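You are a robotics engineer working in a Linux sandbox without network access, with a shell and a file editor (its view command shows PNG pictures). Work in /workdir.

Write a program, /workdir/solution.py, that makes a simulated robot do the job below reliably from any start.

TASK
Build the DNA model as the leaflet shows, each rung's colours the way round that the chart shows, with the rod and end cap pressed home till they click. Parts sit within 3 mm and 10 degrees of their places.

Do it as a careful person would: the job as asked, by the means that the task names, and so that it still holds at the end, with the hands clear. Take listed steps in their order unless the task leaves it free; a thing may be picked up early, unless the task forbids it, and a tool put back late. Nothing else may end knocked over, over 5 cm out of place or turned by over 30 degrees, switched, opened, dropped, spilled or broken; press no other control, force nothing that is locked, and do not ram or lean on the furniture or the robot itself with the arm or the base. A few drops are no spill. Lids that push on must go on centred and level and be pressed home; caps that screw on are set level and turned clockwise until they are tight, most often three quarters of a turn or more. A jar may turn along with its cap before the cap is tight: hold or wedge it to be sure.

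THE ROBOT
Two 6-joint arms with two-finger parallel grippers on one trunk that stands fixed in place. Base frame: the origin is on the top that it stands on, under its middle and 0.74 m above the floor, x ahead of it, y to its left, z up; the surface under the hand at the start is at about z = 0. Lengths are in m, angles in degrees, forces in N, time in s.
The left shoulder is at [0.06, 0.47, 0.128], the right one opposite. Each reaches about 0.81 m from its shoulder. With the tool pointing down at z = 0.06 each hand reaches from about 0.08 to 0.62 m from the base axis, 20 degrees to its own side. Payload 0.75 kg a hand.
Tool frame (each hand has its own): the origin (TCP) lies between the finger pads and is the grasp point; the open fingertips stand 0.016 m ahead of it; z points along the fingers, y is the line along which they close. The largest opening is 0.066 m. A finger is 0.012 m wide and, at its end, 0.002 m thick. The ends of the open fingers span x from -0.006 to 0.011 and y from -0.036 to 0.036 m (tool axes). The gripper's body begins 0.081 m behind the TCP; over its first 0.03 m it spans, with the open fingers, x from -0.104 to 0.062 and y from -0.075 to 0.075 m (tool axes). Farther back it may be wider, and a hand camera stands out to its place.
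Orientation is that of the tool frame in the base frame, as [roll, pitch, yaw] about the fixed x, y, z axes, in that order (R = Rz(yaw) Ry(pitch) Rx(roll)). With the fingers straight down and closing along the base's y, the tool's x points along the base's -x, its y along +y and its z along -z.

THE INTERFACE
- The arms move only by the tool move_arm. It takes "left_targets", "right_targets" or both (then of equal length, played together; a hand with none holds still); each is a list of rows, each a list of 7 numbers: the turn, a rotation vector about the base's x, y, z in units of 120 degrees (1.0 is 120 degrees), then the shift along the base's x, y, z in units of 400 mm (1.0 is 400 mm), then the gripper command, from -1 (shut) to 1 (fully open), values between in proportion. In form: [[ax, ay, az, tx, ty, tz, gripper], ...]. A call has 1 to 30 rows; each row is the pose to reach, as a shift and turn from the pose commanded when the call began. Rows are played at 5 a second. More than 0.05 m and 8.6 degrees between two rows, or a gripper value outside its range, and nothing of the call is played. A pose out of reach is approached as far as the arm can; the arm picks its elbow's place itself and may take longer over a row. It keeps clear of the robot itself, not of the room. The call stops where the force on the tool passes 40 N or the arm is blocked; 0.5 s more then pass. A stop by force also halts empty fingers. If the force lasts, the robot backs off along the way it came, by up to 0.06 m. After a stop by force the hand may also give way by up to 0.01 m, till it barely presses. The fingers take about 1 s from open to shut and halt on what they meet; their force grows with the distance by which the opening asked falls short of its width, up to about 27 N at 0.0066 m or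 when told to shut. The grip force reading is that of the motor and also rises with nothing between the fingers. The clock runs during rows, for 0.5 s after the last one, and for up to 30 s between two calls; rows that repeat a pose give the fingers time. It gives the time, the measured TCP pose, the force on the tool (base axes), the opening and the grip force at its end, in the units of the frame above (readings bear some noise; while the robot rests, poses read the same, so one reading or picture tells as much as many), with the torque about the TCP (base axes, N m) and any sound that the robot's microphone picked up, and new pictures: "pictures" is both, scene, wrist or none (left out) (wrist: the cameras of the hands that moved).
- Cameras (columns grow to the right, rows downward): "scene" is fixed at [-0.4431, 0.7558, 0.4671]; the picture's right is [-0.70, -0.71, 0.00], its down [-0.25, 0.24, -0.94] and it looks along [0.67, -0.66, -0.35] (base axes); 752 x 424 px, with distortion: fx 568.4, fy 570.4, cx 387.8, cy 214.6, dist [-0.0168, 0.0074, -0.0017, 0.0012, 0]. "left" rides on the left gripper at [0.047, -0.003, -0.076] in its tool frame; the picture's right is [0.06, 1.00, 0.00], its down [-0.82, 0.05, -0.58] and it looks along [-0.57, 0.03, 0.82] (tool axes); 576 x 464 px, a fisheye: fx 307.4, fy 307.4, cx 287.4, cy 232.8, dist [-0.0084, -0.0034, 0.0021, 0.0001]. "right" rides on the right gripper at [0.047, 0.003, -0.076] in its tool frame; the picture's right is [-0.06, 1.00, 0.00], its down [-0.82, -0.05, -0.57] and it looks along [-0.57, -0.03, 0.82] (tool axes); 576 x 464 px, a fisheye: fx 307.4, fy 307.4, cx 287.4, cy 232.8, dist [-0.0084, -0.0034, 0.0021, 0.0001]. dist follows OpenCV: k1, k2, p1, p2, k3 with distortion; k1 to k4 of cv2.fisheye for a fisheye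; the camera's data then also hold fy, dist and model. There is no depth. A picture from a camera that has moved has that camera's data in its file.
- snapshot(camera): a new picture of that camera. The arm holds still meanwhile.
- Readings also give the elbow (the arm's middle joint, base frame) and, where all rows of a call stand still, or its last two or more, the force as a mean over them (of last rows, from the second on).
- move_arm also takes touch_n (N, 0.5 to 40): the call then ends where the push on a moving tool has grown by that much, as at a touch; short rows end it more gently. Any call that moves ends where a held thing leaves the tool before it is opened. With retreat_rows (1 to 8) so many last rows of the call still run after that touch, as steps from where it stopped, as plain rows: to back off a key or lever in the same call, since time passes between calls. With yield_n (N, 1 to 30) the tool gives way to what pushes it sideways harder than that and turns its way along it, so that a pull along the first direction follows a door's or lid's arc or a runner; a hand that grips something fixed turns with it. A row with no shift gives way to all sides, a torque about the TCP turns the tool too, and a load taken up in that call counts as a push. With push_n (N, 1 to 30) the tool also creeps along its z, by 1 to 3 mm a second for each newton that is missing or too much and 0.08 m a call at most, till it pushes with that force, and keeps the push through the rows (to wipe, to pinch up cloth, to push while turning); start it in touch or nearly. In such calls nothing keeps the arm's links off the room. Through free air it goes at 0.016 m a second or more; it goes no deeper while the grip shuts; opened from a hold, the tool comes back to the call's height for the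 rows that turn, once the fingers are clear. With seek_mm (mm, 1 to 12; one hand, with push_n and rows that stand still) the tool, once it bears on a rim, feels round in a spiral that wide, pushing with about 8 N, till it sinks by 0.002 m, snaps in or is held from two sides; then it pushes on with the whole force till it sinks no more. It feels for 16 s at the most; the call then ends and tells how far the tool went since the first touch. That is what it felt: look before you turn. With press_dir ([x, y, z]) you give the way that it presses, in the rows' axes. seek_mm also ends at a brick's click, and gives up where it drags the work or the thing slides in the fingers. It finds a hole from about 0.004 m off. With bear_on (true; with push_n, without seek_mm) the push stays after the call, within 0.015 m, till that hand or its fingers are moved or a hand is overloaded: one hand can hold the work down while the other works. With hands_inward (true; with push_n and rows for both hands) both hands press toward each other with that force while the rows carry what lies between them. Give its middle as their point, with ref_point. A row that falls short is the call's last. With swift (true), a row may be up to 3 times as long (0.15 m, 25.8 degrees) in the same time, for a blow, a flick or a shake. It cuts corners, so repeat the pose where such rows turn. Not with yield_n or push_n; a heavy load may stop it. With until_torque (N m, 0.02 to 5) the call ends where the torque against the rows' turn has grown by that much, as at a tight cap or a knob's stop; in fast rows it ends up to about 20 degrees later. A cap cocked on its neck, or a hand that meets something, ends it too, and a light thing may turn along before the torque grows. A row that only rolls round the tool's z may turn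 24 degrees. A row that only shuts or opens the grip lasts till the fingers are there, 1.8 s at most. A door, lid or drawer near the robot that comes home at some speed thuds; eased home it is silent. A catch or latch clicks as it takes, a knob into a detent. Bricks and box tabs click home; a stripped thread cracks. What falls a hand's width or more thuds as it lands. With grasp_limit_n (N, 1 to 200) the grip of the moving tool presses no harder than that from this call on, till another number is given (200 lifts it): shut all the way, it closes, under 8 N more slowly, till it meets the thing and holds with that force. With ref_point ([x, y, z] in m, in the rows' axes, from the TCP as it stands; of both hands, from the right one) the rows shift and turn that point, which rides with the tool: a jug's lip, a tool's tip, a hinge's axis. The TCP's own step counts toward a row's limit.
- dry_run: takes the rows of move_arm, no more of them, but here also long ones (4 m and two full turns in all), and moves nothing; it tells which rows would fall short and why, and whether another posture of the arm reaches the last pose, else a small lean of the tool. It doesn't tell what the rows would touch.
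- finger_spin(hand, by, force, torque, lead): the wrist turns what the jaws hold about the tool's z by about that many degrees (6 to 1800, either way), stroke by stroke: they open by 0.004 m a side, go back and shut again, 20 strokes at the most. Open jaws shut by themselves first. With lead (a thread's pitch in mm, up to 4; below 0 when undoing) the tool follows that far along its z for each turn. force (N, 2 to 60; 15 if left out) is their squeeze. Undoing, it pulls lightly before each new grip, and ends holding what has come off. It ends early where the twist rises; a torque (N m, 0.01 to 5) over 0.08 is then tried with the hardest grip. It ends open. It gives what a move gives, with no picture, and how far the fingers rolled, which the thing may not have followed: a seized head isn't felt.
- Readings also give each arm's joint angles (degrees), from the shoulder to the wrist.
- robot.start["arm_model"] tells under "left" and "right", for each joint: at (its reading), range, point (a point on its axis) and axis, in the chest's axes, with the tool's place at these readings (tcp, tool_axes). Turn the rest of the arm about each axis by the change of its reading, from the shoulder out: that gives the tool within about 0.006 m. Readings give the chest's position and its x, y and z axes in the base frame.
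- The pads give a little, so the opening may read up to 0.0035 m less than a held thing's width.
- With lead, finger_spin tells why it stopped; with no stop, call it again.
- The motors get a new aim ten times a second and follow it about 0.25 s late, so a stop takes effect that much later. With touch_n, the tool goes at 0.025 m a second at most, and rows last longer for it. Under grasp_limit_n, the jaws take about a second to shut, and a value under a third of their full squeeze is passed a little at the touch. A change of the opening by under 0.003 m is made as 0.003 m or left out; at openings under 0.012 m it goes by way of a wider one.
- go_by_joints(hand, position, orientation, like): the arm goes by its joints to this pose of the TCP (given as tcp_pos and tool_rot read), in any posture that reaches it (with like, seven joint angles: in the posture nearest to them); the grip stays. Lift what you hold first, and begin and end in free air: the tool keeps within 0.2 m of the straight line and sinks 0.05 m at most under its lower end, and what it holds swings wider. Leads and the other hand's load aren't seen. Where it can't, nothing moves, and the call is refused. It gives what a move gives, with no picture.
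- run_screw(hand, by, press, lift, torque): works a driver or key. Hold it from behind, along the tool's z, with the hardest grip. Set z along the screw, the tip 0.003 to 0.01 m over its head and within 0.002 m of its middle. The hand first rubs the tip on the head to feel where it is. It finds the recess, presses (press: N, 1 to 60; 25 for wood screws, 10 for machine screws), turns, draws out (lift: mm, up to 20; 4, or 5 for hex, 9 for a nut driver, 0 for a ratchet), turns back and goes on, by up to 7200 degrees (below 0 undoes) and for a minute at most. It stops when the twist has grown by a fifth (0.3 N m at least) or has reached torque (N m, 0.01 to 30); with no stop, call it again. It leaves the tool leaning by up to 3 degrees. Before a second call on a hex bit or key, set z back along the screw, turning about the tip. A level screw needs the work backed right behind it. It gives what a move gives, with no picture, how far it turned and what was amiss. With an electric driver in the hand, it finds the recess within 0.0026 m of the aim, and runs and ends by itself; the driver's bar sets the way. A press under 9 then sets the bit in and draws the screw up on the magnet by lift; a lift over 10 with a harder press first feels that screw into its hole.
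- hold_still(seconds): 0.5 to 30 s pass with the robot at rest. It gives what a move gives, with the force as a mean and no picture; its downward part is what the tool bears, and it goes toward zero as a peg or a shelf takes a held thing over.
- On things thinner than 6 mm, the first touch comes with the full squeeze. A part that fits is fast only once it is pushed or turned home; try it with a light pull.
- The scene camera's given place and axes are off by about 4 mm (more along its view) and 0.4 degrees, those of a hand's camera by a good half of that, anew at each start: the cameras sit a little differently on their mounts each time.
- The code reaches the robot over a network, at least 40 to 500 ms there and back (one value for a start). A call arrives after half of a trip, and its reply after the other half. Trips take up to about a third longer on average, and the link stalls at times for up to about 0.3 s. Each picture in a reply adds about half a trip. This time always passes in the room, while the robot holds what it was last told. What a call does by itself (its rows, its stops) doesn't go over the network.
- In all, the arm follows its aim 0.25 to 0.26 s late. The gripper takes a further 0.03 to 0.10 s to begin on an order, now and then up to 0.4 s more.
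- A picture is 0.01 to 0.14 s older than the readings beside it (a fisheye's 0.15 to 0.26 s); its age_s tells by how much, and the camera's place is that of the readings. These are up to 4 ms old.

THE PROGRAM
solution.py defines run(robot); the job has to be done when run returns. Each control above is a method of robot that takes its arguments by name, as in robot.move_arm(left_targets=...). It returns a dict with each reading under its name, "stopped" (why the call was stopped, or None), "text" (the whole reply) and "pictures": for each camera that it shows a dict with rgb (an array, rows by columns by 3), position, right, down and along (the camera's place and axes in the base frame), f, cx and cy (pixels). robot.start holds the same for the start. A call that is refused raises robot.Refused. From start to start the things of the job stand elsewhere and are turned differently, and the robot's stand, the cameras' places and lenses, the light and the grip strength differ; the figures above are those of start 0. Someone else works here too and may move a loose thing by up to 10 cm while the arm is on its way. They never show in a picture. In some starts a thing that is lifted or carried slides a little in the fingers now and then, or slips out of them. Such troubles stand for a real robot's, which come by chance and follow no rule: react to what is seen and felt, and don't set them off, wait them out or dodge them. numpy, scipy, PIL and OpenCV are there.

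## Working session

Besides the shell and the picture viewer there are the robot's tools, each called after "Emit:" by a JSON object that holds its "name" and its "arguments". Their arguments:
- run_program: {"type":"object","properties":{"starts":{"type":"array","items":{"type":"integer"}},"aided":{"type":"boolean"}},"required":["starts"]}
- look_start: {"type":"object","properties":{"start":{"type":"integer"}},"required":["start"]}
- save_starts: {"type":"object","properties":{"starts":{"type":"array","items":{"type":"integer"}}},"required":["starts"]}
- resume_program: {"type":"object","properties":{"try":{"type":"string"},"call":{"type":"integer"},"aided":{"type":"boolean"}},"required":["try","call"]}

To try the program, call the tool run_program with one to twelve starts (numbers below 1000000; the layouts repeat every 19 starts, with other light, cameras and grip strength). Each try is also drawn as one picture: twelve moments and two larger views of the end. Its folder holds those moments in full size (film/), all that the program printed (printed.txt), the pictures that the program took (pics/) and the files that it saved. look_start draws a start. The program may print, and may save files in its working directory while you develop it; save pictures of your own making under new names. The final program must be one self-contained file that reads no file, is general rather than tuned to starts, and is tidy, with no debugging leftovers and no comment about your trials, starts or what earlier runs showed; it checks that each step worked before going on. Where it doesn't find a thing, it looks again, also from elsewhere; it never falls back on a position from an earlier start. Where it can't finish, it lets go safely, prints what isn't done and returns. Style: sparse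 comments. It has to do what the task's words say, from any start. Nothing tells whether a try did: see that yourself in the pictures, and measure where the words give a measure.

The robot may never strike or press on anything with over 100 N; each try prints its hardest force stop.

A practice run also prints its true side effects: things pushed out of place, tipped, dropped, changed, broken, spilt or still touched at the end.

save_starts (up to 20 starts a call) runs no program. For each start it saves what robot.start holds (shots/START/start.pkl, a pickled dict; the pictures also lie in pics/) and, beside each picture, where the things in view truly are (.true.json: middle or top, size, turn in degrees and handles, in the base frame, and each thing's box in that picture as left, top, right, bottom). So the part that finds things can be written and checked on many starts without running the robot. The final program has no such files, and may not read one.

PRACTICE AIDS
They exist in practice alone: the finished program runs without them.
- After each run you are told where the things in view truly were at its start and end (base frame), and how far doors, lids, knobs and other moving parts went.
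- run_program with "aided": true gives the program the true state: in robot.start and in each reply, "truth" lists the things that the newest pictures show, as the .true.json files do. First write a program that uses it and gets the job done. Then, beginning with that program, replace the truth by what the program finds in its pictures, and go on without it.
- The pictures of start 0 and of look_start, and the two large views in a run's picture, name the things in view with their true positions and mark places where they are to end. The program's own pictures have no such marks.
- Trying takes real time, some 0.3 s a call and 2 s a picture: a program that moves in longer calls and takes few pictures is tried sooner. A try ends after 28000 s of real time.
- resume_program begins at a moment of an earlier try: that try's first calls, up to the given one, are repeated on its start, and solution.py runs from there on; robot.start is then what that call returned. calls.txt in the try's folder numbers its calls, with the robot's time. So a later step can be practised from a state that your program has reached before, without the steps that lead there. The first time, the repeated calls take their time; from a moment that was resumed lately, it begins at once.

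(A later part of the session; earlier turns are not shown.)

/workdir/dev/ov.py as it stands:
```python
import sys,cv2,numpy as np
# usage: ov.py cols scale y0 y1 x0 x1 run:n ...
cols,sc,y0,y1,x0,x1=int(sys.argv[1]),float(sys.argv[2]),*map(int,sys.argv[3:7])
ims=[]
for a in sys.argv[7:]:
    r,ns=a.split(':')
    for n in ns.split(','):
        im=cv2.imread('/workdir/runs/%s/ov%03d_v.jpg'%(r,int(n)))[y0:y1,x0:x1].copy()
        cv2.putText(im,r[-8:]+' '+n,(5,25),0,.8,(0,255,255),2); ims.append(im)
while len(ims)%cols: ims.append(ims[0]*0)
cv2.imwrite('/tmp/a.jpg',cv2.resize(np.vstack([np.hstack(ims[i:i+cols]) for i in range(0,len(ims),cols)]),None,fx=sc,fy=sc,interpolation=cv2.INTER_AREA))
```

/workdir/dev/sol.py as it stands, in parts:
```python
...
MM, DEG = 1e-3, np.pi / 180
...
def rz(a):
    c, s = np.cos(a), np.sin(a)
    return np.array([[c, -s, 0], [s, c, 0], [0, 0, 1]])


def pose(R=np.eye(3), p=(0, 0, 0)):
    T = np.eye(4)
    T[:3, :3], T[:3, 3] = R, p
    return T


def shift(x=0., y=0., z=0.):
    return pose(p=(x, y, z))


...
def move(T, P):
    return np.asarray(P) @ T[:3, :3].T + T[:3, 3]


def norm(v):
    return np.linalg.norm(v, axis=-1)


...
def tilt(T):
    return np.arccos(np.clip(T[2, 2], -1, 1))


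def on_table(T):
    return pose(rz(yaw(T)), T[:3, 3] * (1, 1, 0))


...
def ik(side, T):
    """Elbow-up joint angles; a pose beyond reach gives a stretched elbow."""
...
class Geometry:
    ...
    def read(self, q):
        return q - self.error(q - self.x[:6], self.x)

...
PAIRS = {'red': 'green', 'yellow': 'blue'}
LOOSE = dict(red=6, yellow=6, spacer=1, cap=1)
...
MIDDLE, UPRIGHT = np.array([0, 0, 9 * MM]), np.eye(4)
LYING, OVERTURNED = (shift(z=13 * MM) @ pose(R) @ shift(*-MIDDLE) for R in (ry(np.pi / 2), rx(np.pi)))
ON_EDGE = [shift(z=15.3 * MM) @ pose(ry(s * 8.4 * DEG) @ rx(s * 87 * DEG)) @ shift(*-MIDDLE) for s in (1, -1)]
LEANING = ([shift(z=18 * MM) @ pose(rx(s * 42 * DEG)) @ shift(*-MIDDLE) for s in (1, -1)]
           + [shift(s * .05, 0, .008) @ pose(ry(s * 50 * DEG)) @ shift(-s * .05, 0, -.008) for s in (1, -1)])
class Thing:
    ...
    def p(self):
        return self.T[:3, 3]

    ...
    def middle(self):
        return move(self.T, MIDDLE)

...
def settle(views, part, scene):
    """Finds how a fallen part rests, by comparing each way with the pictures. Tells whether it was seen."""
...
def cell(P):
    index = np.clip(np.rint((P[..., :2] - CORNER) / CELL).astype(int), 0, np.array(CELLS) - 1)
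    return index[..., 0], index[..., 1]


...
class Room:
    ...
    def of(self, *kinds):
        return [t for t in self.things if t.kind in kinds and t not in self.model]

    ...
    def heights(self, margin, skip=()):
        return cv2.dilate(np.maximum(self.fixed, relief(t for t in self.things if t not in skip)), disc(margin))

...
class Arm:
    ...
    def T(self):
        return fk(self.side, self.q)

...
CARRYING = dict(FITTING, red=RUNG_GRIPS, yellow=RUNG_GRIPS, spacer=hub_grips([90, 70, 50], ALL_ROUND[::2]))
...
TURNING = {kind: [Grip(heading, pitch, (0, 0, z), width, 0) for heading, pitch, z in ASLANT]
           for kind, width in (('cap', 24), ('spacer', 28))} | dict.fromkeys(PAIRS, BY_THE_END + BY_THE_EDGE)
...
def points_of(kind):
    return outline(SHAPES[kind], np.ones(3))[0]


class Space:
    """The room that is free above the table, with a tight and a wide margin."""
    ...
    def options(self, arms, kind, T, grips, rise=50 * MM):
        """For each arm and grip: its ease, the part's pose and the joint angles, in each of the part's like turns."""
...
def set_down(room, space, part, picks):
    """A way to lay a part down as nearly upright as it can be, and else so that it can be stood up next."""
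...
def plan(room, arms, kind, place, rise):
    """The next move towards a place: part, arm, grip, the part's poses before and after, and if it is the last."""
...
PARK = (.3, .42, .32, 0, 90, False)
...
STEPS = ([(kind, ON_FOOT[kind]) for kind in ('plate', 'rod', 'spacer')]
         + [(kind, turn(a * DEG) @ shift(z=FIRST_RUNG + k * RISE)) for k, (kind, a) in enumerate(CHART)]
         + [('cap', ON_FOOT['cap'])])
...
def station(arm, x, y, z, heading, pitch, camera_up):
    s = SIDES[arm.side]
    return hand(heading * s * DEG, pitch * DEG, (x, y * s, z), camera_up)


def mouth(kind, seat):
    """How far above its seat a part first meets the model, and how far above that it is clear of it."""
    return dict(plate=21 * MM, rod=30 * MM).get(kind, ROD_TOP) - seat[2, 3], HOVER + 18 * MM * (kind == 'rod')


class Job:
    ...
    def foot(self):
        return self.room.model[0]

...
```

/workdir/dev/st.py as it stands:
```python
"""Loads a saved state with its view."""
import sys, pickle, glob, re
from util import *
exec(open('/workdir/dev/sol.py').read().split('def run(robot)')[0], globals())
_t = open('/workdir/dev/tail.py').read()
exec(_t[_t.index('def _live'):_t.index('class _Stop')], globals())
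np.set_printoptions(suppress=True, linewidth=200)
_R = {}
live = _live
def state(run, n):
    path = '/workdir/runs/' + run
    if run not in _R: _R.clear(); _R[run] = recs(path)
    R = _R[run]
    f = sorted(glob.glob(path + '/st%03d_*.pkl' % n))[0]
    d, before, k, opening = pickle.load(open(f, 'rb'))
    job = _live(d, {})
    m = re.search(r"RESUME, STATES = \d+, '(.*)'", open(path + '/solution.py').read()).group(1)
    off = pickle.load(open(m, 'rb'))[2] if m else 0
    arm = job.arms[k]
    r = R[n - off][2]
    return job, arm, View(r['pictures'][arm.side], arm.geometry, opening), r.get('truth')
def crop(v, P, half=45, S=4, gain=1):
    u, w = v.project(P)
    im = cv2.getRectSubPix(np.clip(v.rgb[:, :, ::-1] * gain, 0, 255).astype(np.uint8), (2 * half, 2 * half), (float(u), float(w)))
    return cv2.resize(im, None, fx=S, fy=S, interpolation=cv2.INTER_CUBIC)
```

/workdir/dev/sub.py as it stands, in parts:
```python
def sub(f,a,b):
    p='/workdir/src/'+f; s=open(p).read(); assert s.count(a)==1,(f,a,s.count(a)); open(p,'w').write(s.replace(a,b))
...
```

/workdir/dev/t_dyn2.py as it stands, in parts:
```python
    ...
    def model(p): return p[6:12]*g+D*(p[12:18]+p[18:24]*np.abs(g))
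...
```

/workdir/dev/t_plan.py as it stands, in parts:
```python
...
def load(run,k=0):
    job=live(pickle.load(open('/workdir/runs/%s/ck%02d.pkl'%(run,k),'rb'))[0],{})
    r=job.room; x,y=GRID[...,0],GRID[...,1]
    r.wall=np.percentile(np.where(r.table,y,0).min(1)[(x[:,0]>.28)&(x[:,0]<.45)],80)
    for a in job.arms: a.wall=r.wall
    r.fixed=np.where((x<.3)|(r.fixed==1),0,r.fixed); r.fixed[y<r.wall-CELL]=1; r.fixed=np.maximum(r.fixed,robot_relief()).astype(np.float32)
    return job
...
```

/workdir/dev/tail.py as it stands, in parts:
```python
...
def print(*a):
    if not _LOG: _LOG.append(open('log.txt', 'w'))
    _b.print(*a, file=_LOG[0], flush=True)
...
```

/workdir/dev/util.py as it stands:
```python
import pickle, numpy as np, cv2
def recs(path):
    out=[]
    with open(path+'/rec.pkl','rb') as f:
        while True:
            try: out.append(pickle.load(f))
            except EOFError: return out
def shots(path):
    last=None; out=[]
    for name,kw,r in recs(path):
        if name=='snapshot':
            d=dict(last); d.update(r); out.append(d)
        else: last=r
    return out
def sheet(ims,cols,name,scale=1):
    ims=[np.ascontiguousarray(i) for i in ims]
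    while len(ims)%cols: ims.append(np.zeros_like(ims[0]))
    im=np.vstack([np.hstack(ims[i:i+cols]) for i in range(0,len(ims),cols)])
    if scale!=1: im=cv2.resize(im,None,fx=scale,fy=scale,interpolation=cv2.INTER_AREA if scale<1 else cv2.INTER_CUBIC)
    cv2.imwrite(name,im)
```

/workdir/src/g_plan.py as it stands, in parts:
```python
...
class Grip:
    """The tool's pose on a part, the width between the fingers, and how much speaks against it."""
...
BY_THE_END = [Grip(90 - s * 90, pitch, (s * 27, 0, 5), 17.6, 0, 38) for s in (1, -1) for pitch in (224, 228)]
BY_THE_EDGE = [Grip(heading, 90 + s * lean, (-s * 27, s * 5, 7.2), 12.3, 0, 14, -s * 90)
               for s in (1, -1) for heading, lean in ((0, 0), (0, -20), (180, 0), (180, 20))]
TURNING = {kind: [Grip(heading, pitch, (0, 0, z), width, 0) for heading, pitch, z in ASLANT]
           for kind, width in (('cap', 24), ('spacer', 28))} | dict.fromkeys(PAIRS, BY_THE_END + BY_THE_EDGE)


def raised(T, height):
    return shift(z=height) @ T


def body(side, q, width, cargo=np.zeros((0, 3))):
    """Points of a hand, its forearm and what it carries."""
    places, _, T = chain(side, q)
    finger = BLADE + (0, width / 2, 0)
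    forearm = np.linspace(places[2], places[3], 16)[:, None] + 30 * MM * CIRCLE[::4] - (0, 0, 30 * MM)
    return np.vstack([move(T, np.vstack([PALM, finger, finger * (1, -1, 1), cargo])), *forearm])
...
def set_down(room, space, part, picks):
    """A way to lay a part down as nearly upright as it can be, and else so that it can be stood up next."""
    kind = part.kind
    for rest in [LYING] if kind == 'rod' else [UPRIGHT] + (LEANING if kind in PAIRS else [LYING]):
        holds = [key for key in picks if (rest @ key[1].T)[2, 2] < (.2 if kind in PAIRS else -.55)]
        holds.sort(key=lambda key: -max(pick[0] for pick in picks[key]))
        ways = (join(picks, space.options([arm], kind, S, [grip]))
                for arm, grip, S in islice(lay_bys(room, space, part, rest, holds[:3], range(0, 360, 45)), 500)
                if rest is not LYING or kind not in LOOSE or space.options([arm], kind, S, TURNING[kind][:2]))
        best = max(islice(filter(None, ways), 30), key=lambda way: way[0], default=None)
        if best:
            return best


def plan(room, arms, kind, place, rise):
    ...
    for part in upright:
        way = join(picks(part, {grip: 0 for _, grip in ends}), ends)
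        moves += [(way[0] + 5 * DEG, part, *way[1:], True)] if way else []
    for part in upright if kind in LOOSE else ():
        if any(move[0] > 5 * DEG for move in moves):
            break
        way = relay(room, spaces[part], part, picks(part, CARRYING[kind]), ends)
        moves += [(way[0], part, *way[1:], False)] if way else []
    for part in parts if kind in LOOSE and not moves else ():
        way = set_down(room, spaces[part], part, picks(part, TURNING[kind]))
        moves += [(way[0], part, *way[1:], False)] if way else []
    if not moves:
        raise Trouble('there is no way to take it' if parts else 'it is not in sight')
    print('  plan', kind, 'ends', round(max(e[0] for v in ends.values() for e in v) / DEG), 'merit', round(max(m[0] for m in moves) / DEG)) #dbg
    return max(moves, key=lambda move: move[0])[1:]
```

```bash
cd /workdir/runs; for s in 57 58 60 62; do echo == $s; grep " fit .* share 0.00 0 " 041_start$s/log.txt | awk '{print $1}' | tail -12 | tr '\n' ' '; echo; done; grep " fit .* share 0.00 0 " 041_start57/log.txt | awk '{print $1}' | tr '\n' ' '
```

```text
== 57
879 881 883 906 933 936 939 941 1062 1066 1070 1072 
== 58
1172 1177 1181 1185 1213 1218 1222 1226 1252 1257 1261 1265 
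== 60
1046 1050 1054 1085 1089 1092 1123 1127 1130 1157 1161 1165 
== 62
929 931 933 935 962 964 966 968 993 995 997 999 
318 320 322 324 378 380 382 384 387 389 391 394 422 424 426 428 600 603 605 607 609 611 613 615 654 657 659 661 663 665 667 669 737 740 742 744 746 748 750 752 779 782 785 787 789 791 793 795 822 825 827 829 831 833 835 837 866 869 871 873 875 877 879 881 883 906 933 936 939 941 1062 1066 1070 1072 
```

```bash
cd /workdir/runs; python ../dev/ov.py 4 0.42 0 928 0 1152 041_start57:737,740,742,744 041_start58:1252,1257,1261,1265 041_start60:1157,1161,1165,1130 041_start62:993,995,997,999
```

```text
(no output)
```

View /tmp/a.jpg

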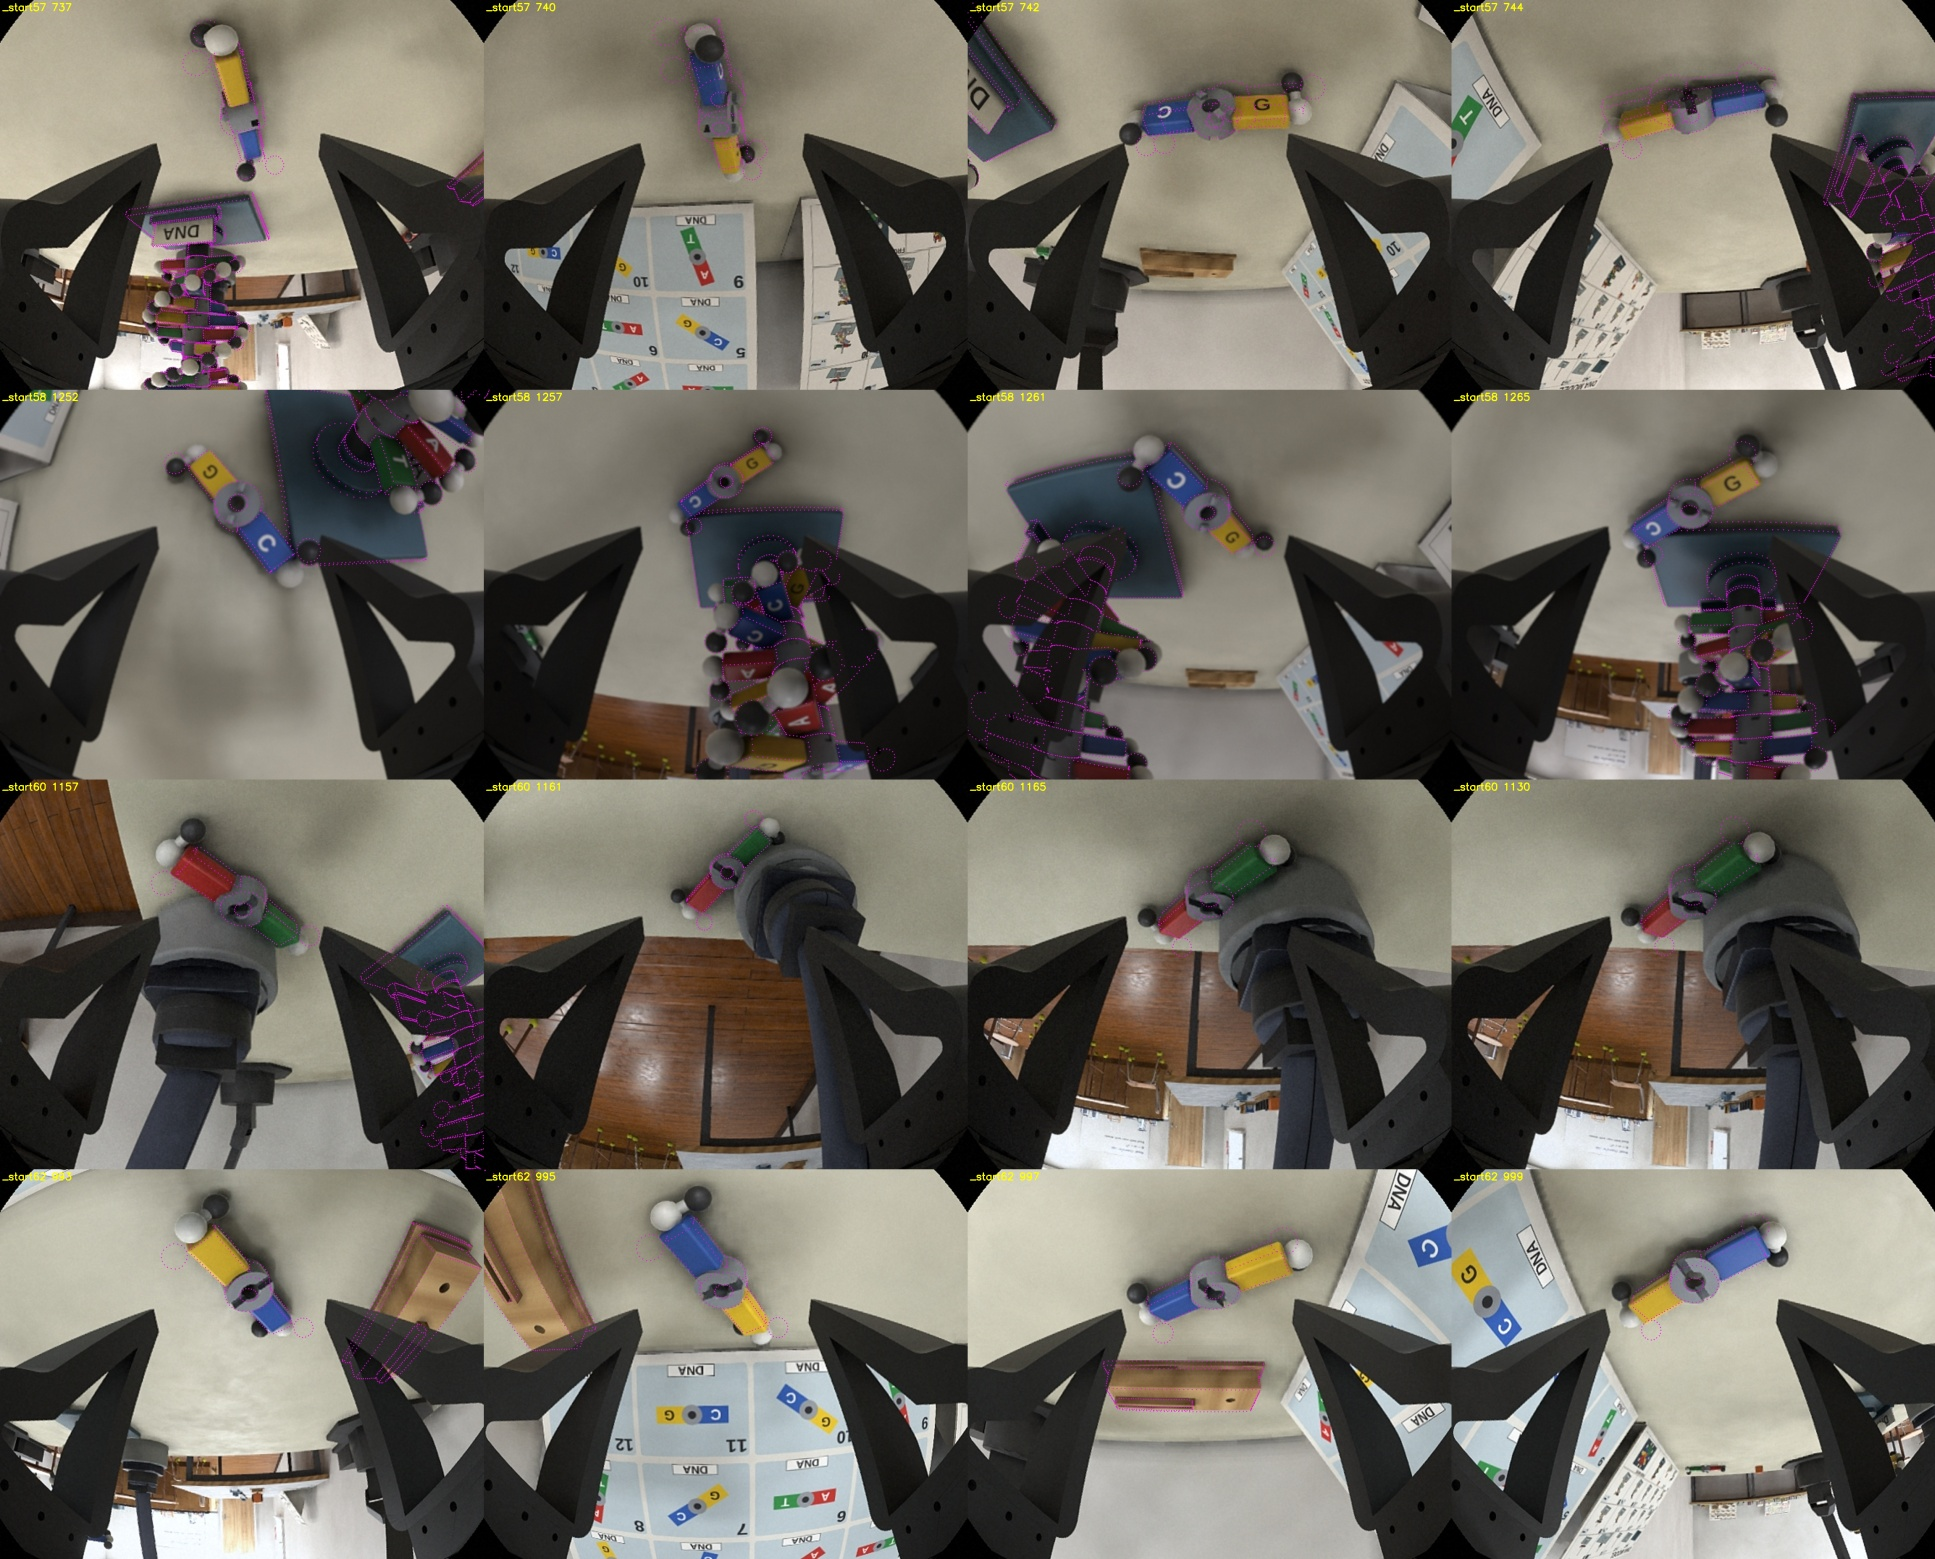

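```bash
cd /workdir/dev; cat > t_stuck.py <<'EOF'
from st import *
import st, builtins, time
P = builtins.print
st.print = lambda *a: None
CASES = [('041_start57', 744), ('041_start58', 1265), ('041_start60', 1165), ('041_start62', 999)]
def case(run, n):
    views = []
    ns = [int(l.split()[0]) for l in open('/workdir/runs/%s/log.txt' % run) if ' fit ' in l and 'share 0.00 0 ' in l]
    ns = [k for k in ns if k <= n][-4:]
    for k in ns:
        job, arm, v, truth = state(run, k); views.append(v)
    part = min(job.room.of(*LOOSE), key=lambda t: norm(t.p - move(arm.T, (0, 0, .075))))
    part.fallen = False
    settle(views, part, job.room.things)
    for t in job.room.of(*LOOSE): t.fallen = False
    return job, part, views, truth
if __name__ == '__main__':
    for run, n in CASES:
        job, part, views, truth = case(run, n)
        room = job.room
        pickle.dump(None, open('/tmp/x', 'wb'))
        P(run, part.kind, part.middle.round(3), round(tilt(part.T) / DEG), 'x axis', part.T[:3, 0].round(2), 'things', [(t.kind, *t.p[:2].round(2).tolist()) for t in room.things if t not in room.model[1:]])
        P([t for t in truth if norm(np.array(t['centre']) - part.middle) < .02])
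        space = Space(room, [part])
        for name, grips in (('turn', TURNING), ('carry', CARRYING)):
            picks = space.options(job.arms, part.kind, part.T, grips[part.kind])
            P('  ', name, [(a.side, g.name, round(v[0][0] / DEG)) for (a, g), v in picks.items()])
            t = time.time(); way = set_down(room, space, part, picks); P('   down', way and way[:1], round(time.time() - t, 1))
EOF
python t_stuck.py
```

```text
041_start57 yellow [ 0.31  -0.072  0.015] 87 x axis [0.98 0.15 0.15] things [('cap', 0.09, 0.32), ('red', 0.02, -0.34), ('foot', 0.13, -0.01), ('holder', 0.26, -0.37), ('yellow', 0.31, -0.08), ('yellow', 0.32, -0.07)]
[{'name': 'yellow and blue rung', 'centre': [0.314, -0.068, 0.016], 'size': [0.116, 0.045, 0.023], 'yaw': 8.0, 'tilt': 80, 'foot_top_z': [-0.015, 0.047]}]
   turn []
   down None 0.0
   carry []
   down None 0.0
041_start58 yellow [0.352 0.046 0.013] 13 x axis [ 0.61 -0.79 -0.09] things [('cap', 0.49, 0.33), ('red', 0.15, 0.36), ('foot', 0.27, -0.0), ('holder', 0.4, -0.4), ('yellow', 0.35, 0.04)]
[{'name': 'yellow and blue rung', 'centre': [0.347, 0.048, 0.015], 'size': [0.116, 0.045, 0.023], 'yaw': -52.0, 'tilt': 16, 'foot_top_z': [-0.007, 0.036]}]
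   turn []
   down None 0.0
   carry []
   down None 0.0
041_start60 red [0.02  0.055 0.013] 180 x axis [-0.8   0.61  0.  ] things [('cap', 0.21, 0.28), ('foot', 0.23, -0.01), ('holder', 0.43, -0.41), ('red', 0.02, 0.05)]
[{'name': 'red and green rung', 'centre': [0.022, 0.058, 0.011], 'size': [0.116, 0.045, 0.023], 'yaw': 142.0, 'tilt': 164, 'foot_top_z': [-0.01, 0.033]}]
   turn []
   down None 0.0
   carry []
   down None 0.0
041_start62 yellow [ 0.399 -0.228  0.013] 180 x axis [0.87 0.5  0.  ] things [('red', 0.4, 0.4), ('cap', 0.24, 0.47), ('foot', 0.14, 0.05), ('holder', 0.36, -0.36), ('yellow', 0.4, -0.23)]
[{'name': 'yellow and blue rung', 'centre': [0.399, -0.23, 0.011], 'size': [0.116, 0.045, 0.023], 'yaw': 29.0, 'tilt': 164, 'foot_top_z': [-0.01, 0.033]}]
   turn []
   down None 0.0
   carry []
   down None 0.0
```

```bash
cd /workdir/dev; cat t_fall.py; cat sub.py; sed -n 600,630p ../runs/041_start57/log.txt | grep -v glide | cut -c1-200
```

```text
from st import *
import builtins,os,st,time
P=builtins.print; st.print=lambda *a:None; st.show=lambda *a:None
for run in sys.argv[1:]:
    ns=[int(os.path.basename(f)[2:5]) for f in sorted(glob.glob('/workdir/runs/%s/st*.pkl'%run))]
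    L=open('/workdir/runs/%s/log.txt'%run).read()
    ns=[int(n) for n in re.findall(r'(\d+) fit foot share 0.00',L)]
    fallen=[eval(l[7:]) for l in L.split('\n') if l.startswith('FALLEN') and 'rung' in l]
    room=None
    for n in ns:
        job,arm,v,tr=state(run,n)
        if room is None: room=job.room; room.lost=['red','yellow','cap','spacer']; P(run,[(t['name'][:3],t['centre'],t['yaw'],t['tilt']) for t in fallen]); known=list(room.things)
        t0=time.time(); old={id(t):t.T for t in room.things}; room.update(v)
        for t in room.things:
            if t.fallen and (id(t) not in old or old[id(t)] is not t.T): P('  ',n,'%.1fs'%(time.time()-t0),'d%.2f'%norm(t.p-v.eye),t.kind,(t.middle*1000).round(),round(yaw(t.T)/DEG),round(tilt(t.T)/DEG))
        for t in room.things:
            if t.fallen and norm(t.p-v.eye)<.2:
                q=settle(v,t,room.things); P('     close',n,t.kind,(t.middle*1000).round(),round(yaw(t.T)/DEG),round(tilt(t.T)/DEG),np.round(q,2),v.bears_out(t))
    P(' count',{k:len(room.of(k)) for k in LOOSE})
def sub(f,a,b):
    p='/workdir/src/'+f; s=open(p).read(); assert s.count(a)==1,(f,a,s.count(a)); open(p,'w').write(s.replace(a,b))
def cut(f,a,b,new):
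    p='/workdir/src/'+f; s=open(p).read(); i=s.index(a); j=s.index(b,i) if b else len(s); open(p,'w').write(s[:i]+new+s[j:])
   opening 0.0267 [-0.2 -0.   2.1  0.1 -0.2  0. ]
   REPLY 626 {'heard': 'thud'}
DROP yellow [ 0.224 -0.105  0.165]
  TROUBLE yellow dropped
TRUE foot [0.131, -0.013] 101 | nam:z11,a180,t0,d46 bla:z30,a144,t0,d0 red:z46,a0,t0,d0 red:z62,a216,t0,d0 yel:z78,a71,t0,d0 yel:z94,a288,t0,d0 yel:z109,a324,t0,d0 cen:z12,a180,t0,d0 red:z125,a180,t0,
  LOST yellow [ 0.224 -0.104  0.167] 0.0
locate foot 0.51
  ways [0.4, 0.6993367722918202, 0.45743893412287195]
   new yellow [ 0.265 -0.242  0.   ] False
  SEARCH [('cap', 0.09, 0.32), ('red', 0.02, -0.34), ('yellow', 0.27, -0.24), ('yellow', 0.31, -0.08), ('yellow', 0.31, -0.08)]
   moved yellow [ 0.298 -0.073  0.   ] True
   654 fit yellow share 0.00 0 [0. 0. 0. 0. 0. 0.]
   moved yellow [ 0.322 -0.074  0.   ] True
   657 fit yellow share 0.00 0 [0. 0. 0. 0. 0. 0.]
   moved yellow [ 0.265 -0.238 -0.   ] False
   moved yellow [ 0.31  -0.079  0.   ] True
   659 fit yellow share 0.00 0 [0. 0. 0. 0. 0. 0.]
   moved yellow [ 0.31  -0.067  0.   ] True
   661 fit yellow share 0.00 0 [0. 0. 0. 0. 0. 0.]
   settle yellow 3 94 [ 0.3088 -0.0737  0.0156] 0.58 0 [52 83 85  0]
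      joint [ 0.3095 -0.0719  0.0158] 84
   663 fit yellow share 0.00 0 [0. 0. 0. 0. 0. 0.]
   665 fit yellow share 0.00 0 [0. 0. 0. 0. 0. 0.]
   667 fit yellow share 0.00 0 [0. 0. 0. 0. 0. 0.]
   669 fit yellow share 0.00 0 [0. 0. 0. 0. 0. 0.]
   settle yellow 3 97 [ 0.3088 -0.0748  0.0169] 0.37 0 [35 70 54  0]
      joint [ 0.3098 -0.0719  0.016 ] 86
```

```bash
cd /workdir/dev; grep -n "DROP\|new \|moved \|SEARCH\|settle\|  move " ../runs/041_start57/log.txt | sed -n 8,75p | cut -c1-230
```

```text
170:   new yellow [ 0.187 -0.138 -0.   ] False
203:  move yellow right (191, 60, (0, 0, 12.5)) [ 0.187 -0.138 -0.   ] [-0.012 -0.192  0.   ] False
220:  move yellow right (-4, 48, (0, 0, 12.5)) [-0.012 -0.192  0.   ] [ 0.127 -0.013  0.077] True
253:  move yellow right (17, 48, (0, 0, 12.5)) [ 0.11  -0.152  0.   ] [ 0.127 -0.013  0.093] True
257:  move yellow left (197, 48, (0, 0, 12.5)) [0.148 0.182 0.   ] [ 0.127 -0.013  0.093] True
289:  move yellow right (184, 75, (0, 0, 12.5)) [ 0.298 -0.084  0.   ] [ 0.308 -0.064  0.   ] False
298:DROP yellow [ 0.298 -0.076  0.033]
304:   new yellow [ 0.31  -0.076  0.   ] True
305:   moved yellow [ 0.311 -0.07   0.   ] True
306:  SEARCH [('cap', 0.09, 0.32), ('red', 0.02, -0.34), ('red', 0.2, 0.27), ('red', 0.32, 0.19), ('red', 0.35, 0.36), ('yellow', 0.31, -0.21), ('yellow', 0.31, -0.07), ('yellow', 0.31, 0.04), ('yellow', 0.33, -0.51)]
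307:   moved yellow [ 0.296 -0.069  0.   ] True
310:   moved yellow [ 0.309 -0.076  0.   ] True
312:   moved yellow [ 0.308 -0.062  0.   ] True
314:   settle yellow 3 96 [ 0.307  -0.0704  0.0168] 0.47 0 [ 87 111 113   0]
317:  move yellow left (176, 75, (0, 0, 12.5)) [0.312 0.042 0.   ] [0.244 0.    0.   ] False
331:  move yellow left (184, 48, (0, 0, 12.5)) [0.244 0.    0.   ] [ 0.126 -0.015  0.11 ] True
339:DROP yellow [ 0.245 -0.001  0.124]
345:   new yellow [ 0.274 -0.015  0.   ] True
346:  SEARCH [('cap', 0.09, 0.32), ('red', 0.02, -0.34), ('red', 0.2, 0.27), ('red', 0.32, 0.19), ('red', 0.35, 0.36), ('yellow', 0.27, -0.01), ('yellow', 0.31, -0.21), ('yellow', 0.31, -0.08), ('yellow', 0.33, -0.51)]
347:   moved yellow [ 0.299 -0.073  0.   ] True
349:   new yellow [ 0.322 -0.074  0.   ] True
351:   moved yellow [ 0.311 -0.079  0.   ] True
353:   moved yellow [ 0.31  -0.067  0.   ] True
355:   settle yellow 3 95 [ 0.309  -0.0735  0.0157] 0.56 0 [108  89  85   0]
361:   settle yellow 0 0 [ 0.2739 -0.0149  0.0089] 0.67 0 [  0  69 108 119]
364:  move yellow left (169, 48, (0, 0, 12.5)) [ 0.274 -0.015  0.   ] [ 0.126 -0.014  0.11 ] True
399:   settle yellow 3 96 [ 0.3087 -0.0734  0.0157] 0.37 0 [69 30 33  0]
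402:  move red left (11, 48, (0, 0, 12.5)) [0.321 0.187 0.   ] [ 0.126 -0.013  0.125] True
434:  move yellow right (184, 48, (0, 0, 12.5)) [ 0.307 -0.208  0.   ] [ 0.126 -0.014  0.141] True
466:  move red left (4, 60, (0, 0, 12.5)) [0.2   0.265 0.   ] [0.212 0.192 0.   ] False
480:  move red right (4, 48, (0, 0, 12.5)) [0.212 0.193 0.   ] [ 0.126 -0.014  0.156] True
513:  move red left (4, 48, (0, 0, 12.5)) [0.347 0.358 0.   ] [ 0.127 -0.013  0.173] True
544:  move yellow right (184, 75, (0, 0, 12.5)) [ 0.331 -0.513  0.   ] [ 0.34  -0.288  0.   ] False
559:  move yellow right (184, 48, (0, 0, 12.5)) [ 0.34  -0.288  0.   ] [ 0.126 -0.014  0.189] True
568:DROP yellow [ 0.318 -0.212  0.073]
574:   new yellow [ 0.324 -0.26   0.   ] False
575:  SEARCH [('cap', 0.09, 0.32), ('red', 0.02, -0.34), ('yellow', 0.31, -0.08), ('yellow', 0.31, -0.08), ('yellow', 0.32, -0.26)]
576:   moved yellow [ 0.299 -0.073  0.   ] True
579:   moved yellow [ 0.321 -0.075  0.   ] True
581:   moved yellow [ 0.31  -0.079  0.   ] True
583:   moved yellow [ 0.31  -0.067  0.   ] True
585:   settle yellow 3 95 [ 0.3088 -0.0732  0.0158] 0.58 0 [56 93 75  0]
591:   settle yellow 3 95 [ 0.3084 -0.0725  0.0148] 0.47 0 [22 46 35  0]
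594:  move yellow right (169, 48, (0, 0, 12.5)) [ 0.324 -0.26   0.   ] [ 0.126 -0.014  0.19 ] True
605:DROP yellow [ 0.224 -0.105  0.165]
611:   new yellow [ 0.265 -0.242  0.   ] False
612:  SEARCH [('cap', 0.09, 0.32), ('red', 0.02, -0.34), ('yellow', 0.27, -0.24), ('yellow', 0.31, -0.08), ('yellow', 0.31, -0.08)]
613:   moved yellow [ 0.298 -0.073  0.   ] True
616:   moved yellow [ 0.322 -0.074  0.   ] True
618:   moved yellow [ 0.265 -0.238 -0.   ] False
619:   moved yellow [ 0.31  -0.079  0.   ] True
621:   moved yellow [ 0.31  -0.067  0.   ] True
623:   settle yellow 3 94 [ 0.3088 -0.0737  0.0156] 0.58 0 [52 83 85  0]
629:   settle yellow 3 97 [ 0.3088 -0.0748  0.0169] 0.37 0 [35 70 54  0]
632:  move yellow right (-11, 75, (0, 0, 12.5)) [ 0.265 -0.238 -0.   ] [0.244 0.    0.   ] False
647:  move yellow left (4, 48, (0, 0, 12.5)) [0.244 0.    0.   ] [ 0.126 -0.015  0.19 ] True
681:  SEARCH [('cap', 0.09, 0.32), ('red', 0.02, -0.34), ('yellow', 0.31, -0.08), ('yellow', 0.31, -0.08)]
682:   moved yellow [ 0.299 -0.073  0.   ] True
685:   moved yellow [ 0.321 -0.074  0.   ] True
687:   moved yellow [ 0.31  -0.079  0.   ] True
689:   moved yellow [ 0.31  -0.067  0.   ] True
691:   settle yellow 3 95 [ 0.309  -0.0737  0.016 ] 0.56 0 [102  89  71   0]
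697:   settle yellow 3 95 [ 0.3089 -0.0739  0.0164] 0.47 0 [45 59 32  0]
703:  SEARCH [('cap', 0.09, 0.32), ('red', 0.02, -0.34), ('yellow', 0.31, -0.08), ('yellow', 0.31, -0.08)]
704:   moved yellow [ 0.299 -0.073  0.   ] True
707:   moved yellow [ 0.322 -0.074  0.   ] True
710:   moved yellow [ 0.31  -0.079  0.   ] True
712:   moved yellow [ 0.31  -0.067  0.   ] True
```

```bash
cd /workdir/dev; cat > t_rand.py <<'EOF'
from st import *
import st, builtins, time, collections
P = builtins.print
st.print = lambda *a: None
def setT(arm, T): arm.reading = arm.geometry.read(ik(arm.side, T))
RUNS = ['038_start%d' % k for k in range(39, 48)] + ['040_start%d' % k for k in (48, 49, 51, 52, 54, 56)]
def sample(seed):
    dice = np.random.default_rng(seed)
    run, k = RUNS[dice.integers(len(RUNS))], int(dice.choice([2, 15] + list(range(3, 15)) * 2 if KINDS == 'rung' else [2, 15]))
    job = live(pickle.load(open('/workdir/runs/%s/ck%02d.pkl' % (run, k), 'rb'))[0], {})
    room, (kind, seat) = job.room, STEPS[k]
    parts = room.of(kind)
    if not parts: return sample(seed + 100000)
    part = parts[dice.integers(len(parts))]
    start = part.p.copy()
    rests = dict(up=UPRIGHT, over=OVERTURNED, edge=ON_EDGE[dice.integers(2)]) if kind in PAIRS else dict(up=UPRIGHT, over=OVERTURNED, edge=LYING)
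    name = dice.choice(list(rests))
    H = room.heights(0 * MM, [part])
    for _ in range(999):
        f = dice.uniform(0, .6)
        T = pose(rz(dice.uniform(0, 7)), (start * (1 - f) + job.foot.p * f + dice.normal(0, .06, 3)) * (1, 1, 0)) @ rests[name]
        W = move(T, points_of(kind))
        if not H[cell(W)].any() and room.table[cell(W)].all(): break
    part.T = T
    for t in room.of(kind):
        t.fallen = t is not part
    for a in job.arms: setT(a, station(a, *PARK)); a.shunned = []
    return job, part, kind, seat, name, run
def chain_(job, part, kind, seat):
    room, n, worst = job.room, 0, 0
    for n in range(6):
        t = time.time()
        try: part, arm, grip, A, B, last = plan(room, job.arms, kind, job.foot.T @ seat, sum(mouth(kind, seat)))
        except Trouble as e: return 'stuck%d' % n, time.time() - t
        worst = max(worst, time.time() - t)
        if last: return 'ok%d' % n, worst
        if kind in PAIRS and 10 * DEG < tilt(B) < 60 * DEG: B = on_table(B @ shift(*MIDDLE))
        part.T = B
    return 'loop', worst
KINDS = 'rung'
if __name__ == '__main__':
    KINDS = sys.argv[1]; res = collections.Counter(); worst = 0
    for seed in range(int(sys.argv[2]), int(sys.argv[3])):
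        job, part, kind, seat, name, run = sample(seed)
        p, a = part.middle, np.arctan2(*part.T[1::-1, 0 if kind in PAIRS else 2])
        r, t = chain_(job, part, kind, seat); worst = max(worst, t)
        res[('rung' if kind in PAIRS else kind, str(name), r)] += 1
        if not r.startswith('ok') or t > 15: P(seed, run, kind, name, p[:2].round(3), round(a / DEG), 'foot', job.foot.p[:2].round(2), len(job.room.model), r, round(t, 1), flush=True)
    P(sorted(res.items()), 'worst', round(worst, 1))
EOF
(timeout 560 python t_rand.py rung 0 130 > /tmp/r1.txt &  timeout 560 python t_rand.py round 1000 1080 > /tmp/r2.txt; wait); cat /tmp/r1.txt /tmp/r2.txt
```

```text
5 040_start49 yellow over [ 0.439 -0.253] 22 foot [ 0.44 -0.06] 10 stuck0 0.0
7 040_start56 yellow over [ 0.218 -0.133] 120 foot [ 0.26 -0.02] 6 stuck0 0.0
29 040_start56 cap over [ 0.377 -0.005] 16 foot [ 0.26 -0.02] 16 stuck0 6.2
32 040_start54 yellow over [ 0.472 -0.262] 94 foot [0.2  0.04] 6 stuck0 0.0
36 038_start44 yellow over [ 0.425 -0.12 ] 57 foot [ 0.25 -0.03] 6 stuck0 0.1
40 038_start47 yellow over [0.356 0.077] -83 foot [ 0.28 -0.06] 8 stuck0 0.0
43 038_start46 yellow over [ 0.456 -0.138] -125 foot [ 0.33 -0.14] 6 stuck0 0.0
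44 040_start49 red over [ 0.325 -0.258] -52 foot [ 0.44 -0.06] 5 stuck0 0.0
45 040_start54 red over [ 0.25  -0.203] -155 foot [0.2  0.04] 4 stuck0 0.0
52 040_start56 yellow over [ 0.461 -0.182] -139 foot [ 0.26 -0.02] 6 stuck0 0.0
54 038_start43 yellow over [ 0.38  -0.146] 35 foot [0.14 0.05] 7 stuck0 0.0
59 040_start51 red over [ 0.335 -0.198] 15 foot [ 0.25 -0.02] 5 stuck0 0.0
61 038_start45 red over [ 0.163 -0.368] 174 foot [ 0.25 -0.06] 11 stuck0 0.0
70 040_start48 red over [0.189 0.141] -63 foot [ 0.19 -0.09] 11 stuck0 0.0
71 040_start56 yellow over [ 0.409 -0.212] -23 foot [ 0.26 -0.02] 8 stuck0 0.0
81 038_start39 yellow over [0.375 0.126] 178 foot [ 0.27 -0.  ] 13 stuck0 0.0
87 040_start48 red over [0.258 0.182] 121 foot [ 0.19 -0.09] 4 stuck0 0.0
97 038_start41 yellow over [0.457 0.04 ] -84 foot [ 0.23 -0.01] 7 stuck0 0.0
103 038_start47 yellow edge [0.46  0.009] 124 foot [ 0.28 -0.06] 10 stuck0 0.0
109 038_start47 red over [0.297 0.179] -55 foot [ 0.28 -0.06] 4 stuck0 0.0
122 040_start52 red over [0.353 0.264] -30 foot [0.24 0.02] 11 stuck0 0.0
[(('cap', 'edge', 'ok1'), 2), (('cap', 'over', 'ok2'), 1), (('cap', 'over', 'ok3'), 1), (('cap', 'over', 'stuck0'), 1), (('rung', 'edge', 'ok1'), 11), (('rung', 'edge', 'ok2'), 27), (('rung', 'edge', 'stuck0'), 1), (('rung', 'over', 'ok1'), 17), (('rung', 'over', 'ok2'), 10), (('rung', 'over', 'stuck0'), 19), (('rung', 'up', 'ok0'), 14), (('rung', 'up', 'ok1'), 22), (('rung', 'up', 'ok2'), 1), (('spacer', 'edge', 'ok1'), 1), (('spacer', 'up', 'ok0'), 2)] worst 8.0
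1010 040_start49 spacer edge [0.395 0.035] 34 foot [ 0.44 -0.06] 3 stuck0 0.1
1017 040_start56 cap over [0.37  0.045] 150 foot [ 0.26 -0.02] 16 stuck0 6.6
1020 040_start52 cap edge [ 0.321 -0.019] -78 foot [0.24 0.02] 16 stuck0 0.2
1024 038_start47 spacer edge [0.25  0.248] -5 foot [ 0.28 -0.06] 3 stuck0 0.1
1031 040_start54 cap edge [0.281 0.055] -88 foot [0.2  0.04] 16 stuck0 0.2
1032 038_start45 cap over [0.422 0.093] -164 foot [ 0.25 -0.06] 16 stuck0 6.4
1062 040_start52 cap edge [0.327 0.052] 142 foot [0.24 0.02] 16 stuck0 6.4
1066 040_start56 spacer edge [0.399 0.337] 146 foot [ 0.26 -0.02] 3 stuck0 0.1
1076 038_start46 spacer edge [0.445 0.228] 124 foot [ 0.33 -0.14] 3 stuck0 0.1
[(('cap', 'edge', 'ok1'), 7), (('cap', 'edge', 'ok2'), 3), (('cap', 'edge', 'stuck0'), 3), (('cap', 'over', 'ok2'), 11), (('cap', 'over', 'stuck0'), 2), (('cap', 'up', 'ok0'), 8), (('cap', 'up', 'ok1'), 3), (('spacer', 'edge', 'ok1'), 7), (('spacer', 'edge', 'ok2'), 6), (('spacer', 'edge', 'stuck0'), 4), (('spacer', 'over', 'ok2'), 11), (('spacer', 'over', 'ok3'), 2), (('spacer', 'up', 'ok0'), 7), (('spacer', 'up', 'ok1'), 6)] worst 8.4
```

```bash
cd /workdir/dev; cat > q.py <<'EOF'
from sub import *
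sub('g_plan.py', """| dict.fromkeys(PAIRS, BY_THE_END + BY_THE_EDGE)
""", """| dict.fromkeys(PAIRS, BY_THE_END + BY_THE_EDGE)
# Where there is no room for that, it is first moved aside as it lies.
BY_THE_BAR = [Grip(h, up + s * np.cos(h * DEG) * lean, (s * 28, 0, z), 17.6, lean / 10, 16)
              for s in (1, -1) for h in (0, 180) for up, z in ((90, 10), (270, 5)) for lean in (0, 20 * np.sign(180 - up))]
SHIFTING = {kind: [Grip(0, 0, (0, 0, length / 2), length, 0, 16, roll) for roll in (90, -90)]
            + [Grip(h, pitch, (0, 0, 6), width, 0, 16) for h, pitch in ((0, 270), (0, 290))]
            for kind, width, length in (('cap', 24, 22), ('spacer', 28, 18))} | dict.fromkeys(PAIRS, BY_THE_BAR)
# The ways to lay a part down, the best first, each with the grips that are to turn it further.
RESTS = ({kind: [(UPRIGHT, []), (LYING, TURNING[kind][:2]), (OVERTURNED, TURNING[kind][4:])] for kind in ('cap', 'spacer')}
         | dict.fromkeys(PAIRS, [(rest, []) for rest in [UPRIGHT] + LEANING] + [(OVERTURNED, BY_THE_END)])
         | dict(plate=[(UPRIGHT, [])], rod=[(LYING, [])]))
""")
sub('g_plan.py', """    for rest in [LYING] if kind == 'rod' else [UPRIGHT] + (LEANING if kind in PAIRS else [LYING]):
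""", """    for rest, onward in RESTS[kind]:
""")
sub('g_plan.py', """                if rest is not LYING or kind not in LOOSE or space.options([arm], kind, S, TURNING[kind][:2]))""",
"""                if not onward or space.options([arm], kind, S, onward))""")
sub('g_plan.py', """    for part in parts if kind in LOOSE and not moves else ():
        way = set_down(room, spaces[part], part, picks(part, TURNING[kind]))
        moves += [(way[0], part, *way[1:], False)] if way else []
""", """    for grips in (TURNING, SHIFTING):
        for part in parts if kind in LOOSE and not moves else ():
            way = set_down(room, spaces[part], part, picks(part, grips[kind]))
            moves += [(way[0], part, *way[1:], False)] if way else []
""")
sub('h_task.py', """        part.fallen = False
        if not settle(views, part, self.room.things):
            self.room.things.remove(part)
""", """        twins = [t for t in self.room.of(part.kind) if t is not part and norm(t.middle - part.middle) < 25 * MM]
        self.room.things, part.fallen = [t for t in self.room.things if t not in twins], False
        if not settle(views, part, self.room.things):
            self.room.things.remove(part)
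""")
EOF
python q.py; ./build.sh; python - <<'EOF'
from st import *
for g in BY_THE_BAR: print(g.name, g.T[:3,2].round(2), g.T[:3,0].round(2))
for g in SHIFTING['cap']: print(g.name, g.T[:3,2].round(2), g.T[:3,1].round(2), g.T[:3,0].round(2))
EOF
(timeout 560 python t_rand.py rung 0 130 > /tmp/r1.txt &  timeout 560 python t_rand.py round 1000 1080 > /tmp/r2.txt; wait); cat /tmp/r1.txt /tmp/r2.txt
```

```text
(0, np.float64(90.0), (28, 0, 10)) [ 0.  0. -1.] [1. 0. 0.]
(0, np.float64(110.0), (28, 0, 10)) [-0.34  0.   -0.94] [ 0.94  0.   -0.34]
(0, np.float64(270.0), (28, 0, 5)) [-0.  0.  1.] [-1.  0. -0.]
(0, np.float64(250.0), (28, 0, 5)) [-0.34  0.    0.94] [-0.94  0.   -0.34]
(180, np.float64(90.0), (28, 0, 10)) [-0.  0. -1.] [-1.  0.  0.]
(180, np.float64(70.0), (28, 0, 10)) [-0.34  0.   -0.94] [-0.94 -0.    0.34]
(180, np.float64(270.0), (28, 0, 5)) [ 0. -0.  1.] [ 1. -0. -0.]
(180, np.float64(290.0), (28, 0, 5)) [-0.34  0.    0.94] [ 0.94 -0.    0.34]
(0, np.float64(90.0), (-28, 0, 10)) [ 0.  0. -1.] [1. 0. 0.]
(0, np.float64(70.0), (-28, 0, 10)) [ 0.34  0.   -0.94] [0.94 0.   0.34]
(0, np.float64(270.0), (-28, 0, 5)) [-0.  0.  1.] [-1.  0. -0.]
(0, np.float64(290.0), (-28, 0, 5)) [0.34 0.   0.94] [-0.94  0.    0.34]
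(180, np.float64(90.0), (-28, 0, 10)) [-0.  0. -1.] [-1.  0.  0.]
(180, np.float64(110.0), (-28, 0, 10)) [ 0.34 -0.   -0.94] [-0.94 -0.   -0.34]
(180, np.float64(270.0), (-28, 0, 5)) [ 0. -0.  1.] [ 1. -0. -0.]
(180, np.float64(250.0), (-28, 0, 5)) [ 0.34 -0.    0.94] [ 0.94 -0.   -0.34]
(0, 0, (0, 0, 11.0)) [ 1. -0.  0.] [-0. -0. -1.] [-0. -1.  0.]
(0, 0, (0, 0, 11.0)) [1. 0. 0.] [-0.  0.  1.] [-0.  1. -0.]
(0, 270, (0, 0, 6)) [-0.  0.  1.] [-0. -1. -0.] [-1.  0. -0.]
(0, 290, (0, 0, 6)) [0.34 0.   0.94] [-0. -1.  0.] [-0.94  0.    0.34]
29 040_start56 cap over [ 0.377 -0.005] 16 foot [ 0.26 -0.02] 16 loop 7.2
103 038_start47 yellow edge [0.46  0.009] 124 foot [ 0.28 -0.06] 10 stuck0 0.1
[(('cap', 'edge', 'ok1'), 2), (('cap', 'over', 'loop'), 1), (('cap', 'over', 'ok2'), 1), (('cap', 'over', 'ok3'), 1), (('rung', 'edge', 'ok1'), 11), (('rung', 'edge', 'ok2'), 27), (('rung', 'edge', 'stuck0'), 1), (('rung', 'over', 'ok1'), 17), (('rung', 'over', 'ok2'), 19), (('rung', 'over', 'ok3'), 10), (('rung', 'up', 'ok0'), 14), (('rung', 'up', 'ok1'), 22), (('rung', 'up', 'ok2'), 1), (('spacer', 'edge', 'ok1'), 1), (('spacer', 'up', 'ok0'), 2)] worst 8.4
1017 040_start56 cap over [0.37  0.045] 150 foot [ 0.26 -0.02] 16 loop 7.4
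1020 040_start52 cap edge [ 0.321 -0.019] -78 foot [0.24 0.02] 16 stuck0 0.2
1032 038_start45 cap over [0.422 0.093] -164 foot [ 0.25 -0.06] 16 loop 7.5
1062 040_start52 cap edge [0.327 0.052] 142 foot [0.24 0.02] 16 loop 7.3
1066 040_start56 spacer edge [0.399 0.337] 146 foot [ 0.26 -0.02] 3 stuck0 0.2
[(('cap', 'edge', 'loop'), 1), (('cap', 'edge', 'ok1'), 7), (('cap', 'edge', 'ok2'), 4), (('cap', 'edge', 'stuck0'), 1), (('cap', 'over', 'loop'), 2), (('cap', 'over', 'ok2'), 11), (('cap', 'up', 'ok0'), 8), (('cap', 'up', 'ok1'), 3), (('spacer', 'edge', 'ok1'), 7), (('spacer', 'edge', 'ok2'), 9), (('spacer', 'edge', 'stuck0'), 1), (('spacer', 'over', 'ok2'), 11), (('spacer', 'over', 'ok3'), 2), (('spacer', 'up', 'ok0'), 7), (('spacer', 'up', 'ok1'), 6)] worst 8.5
```

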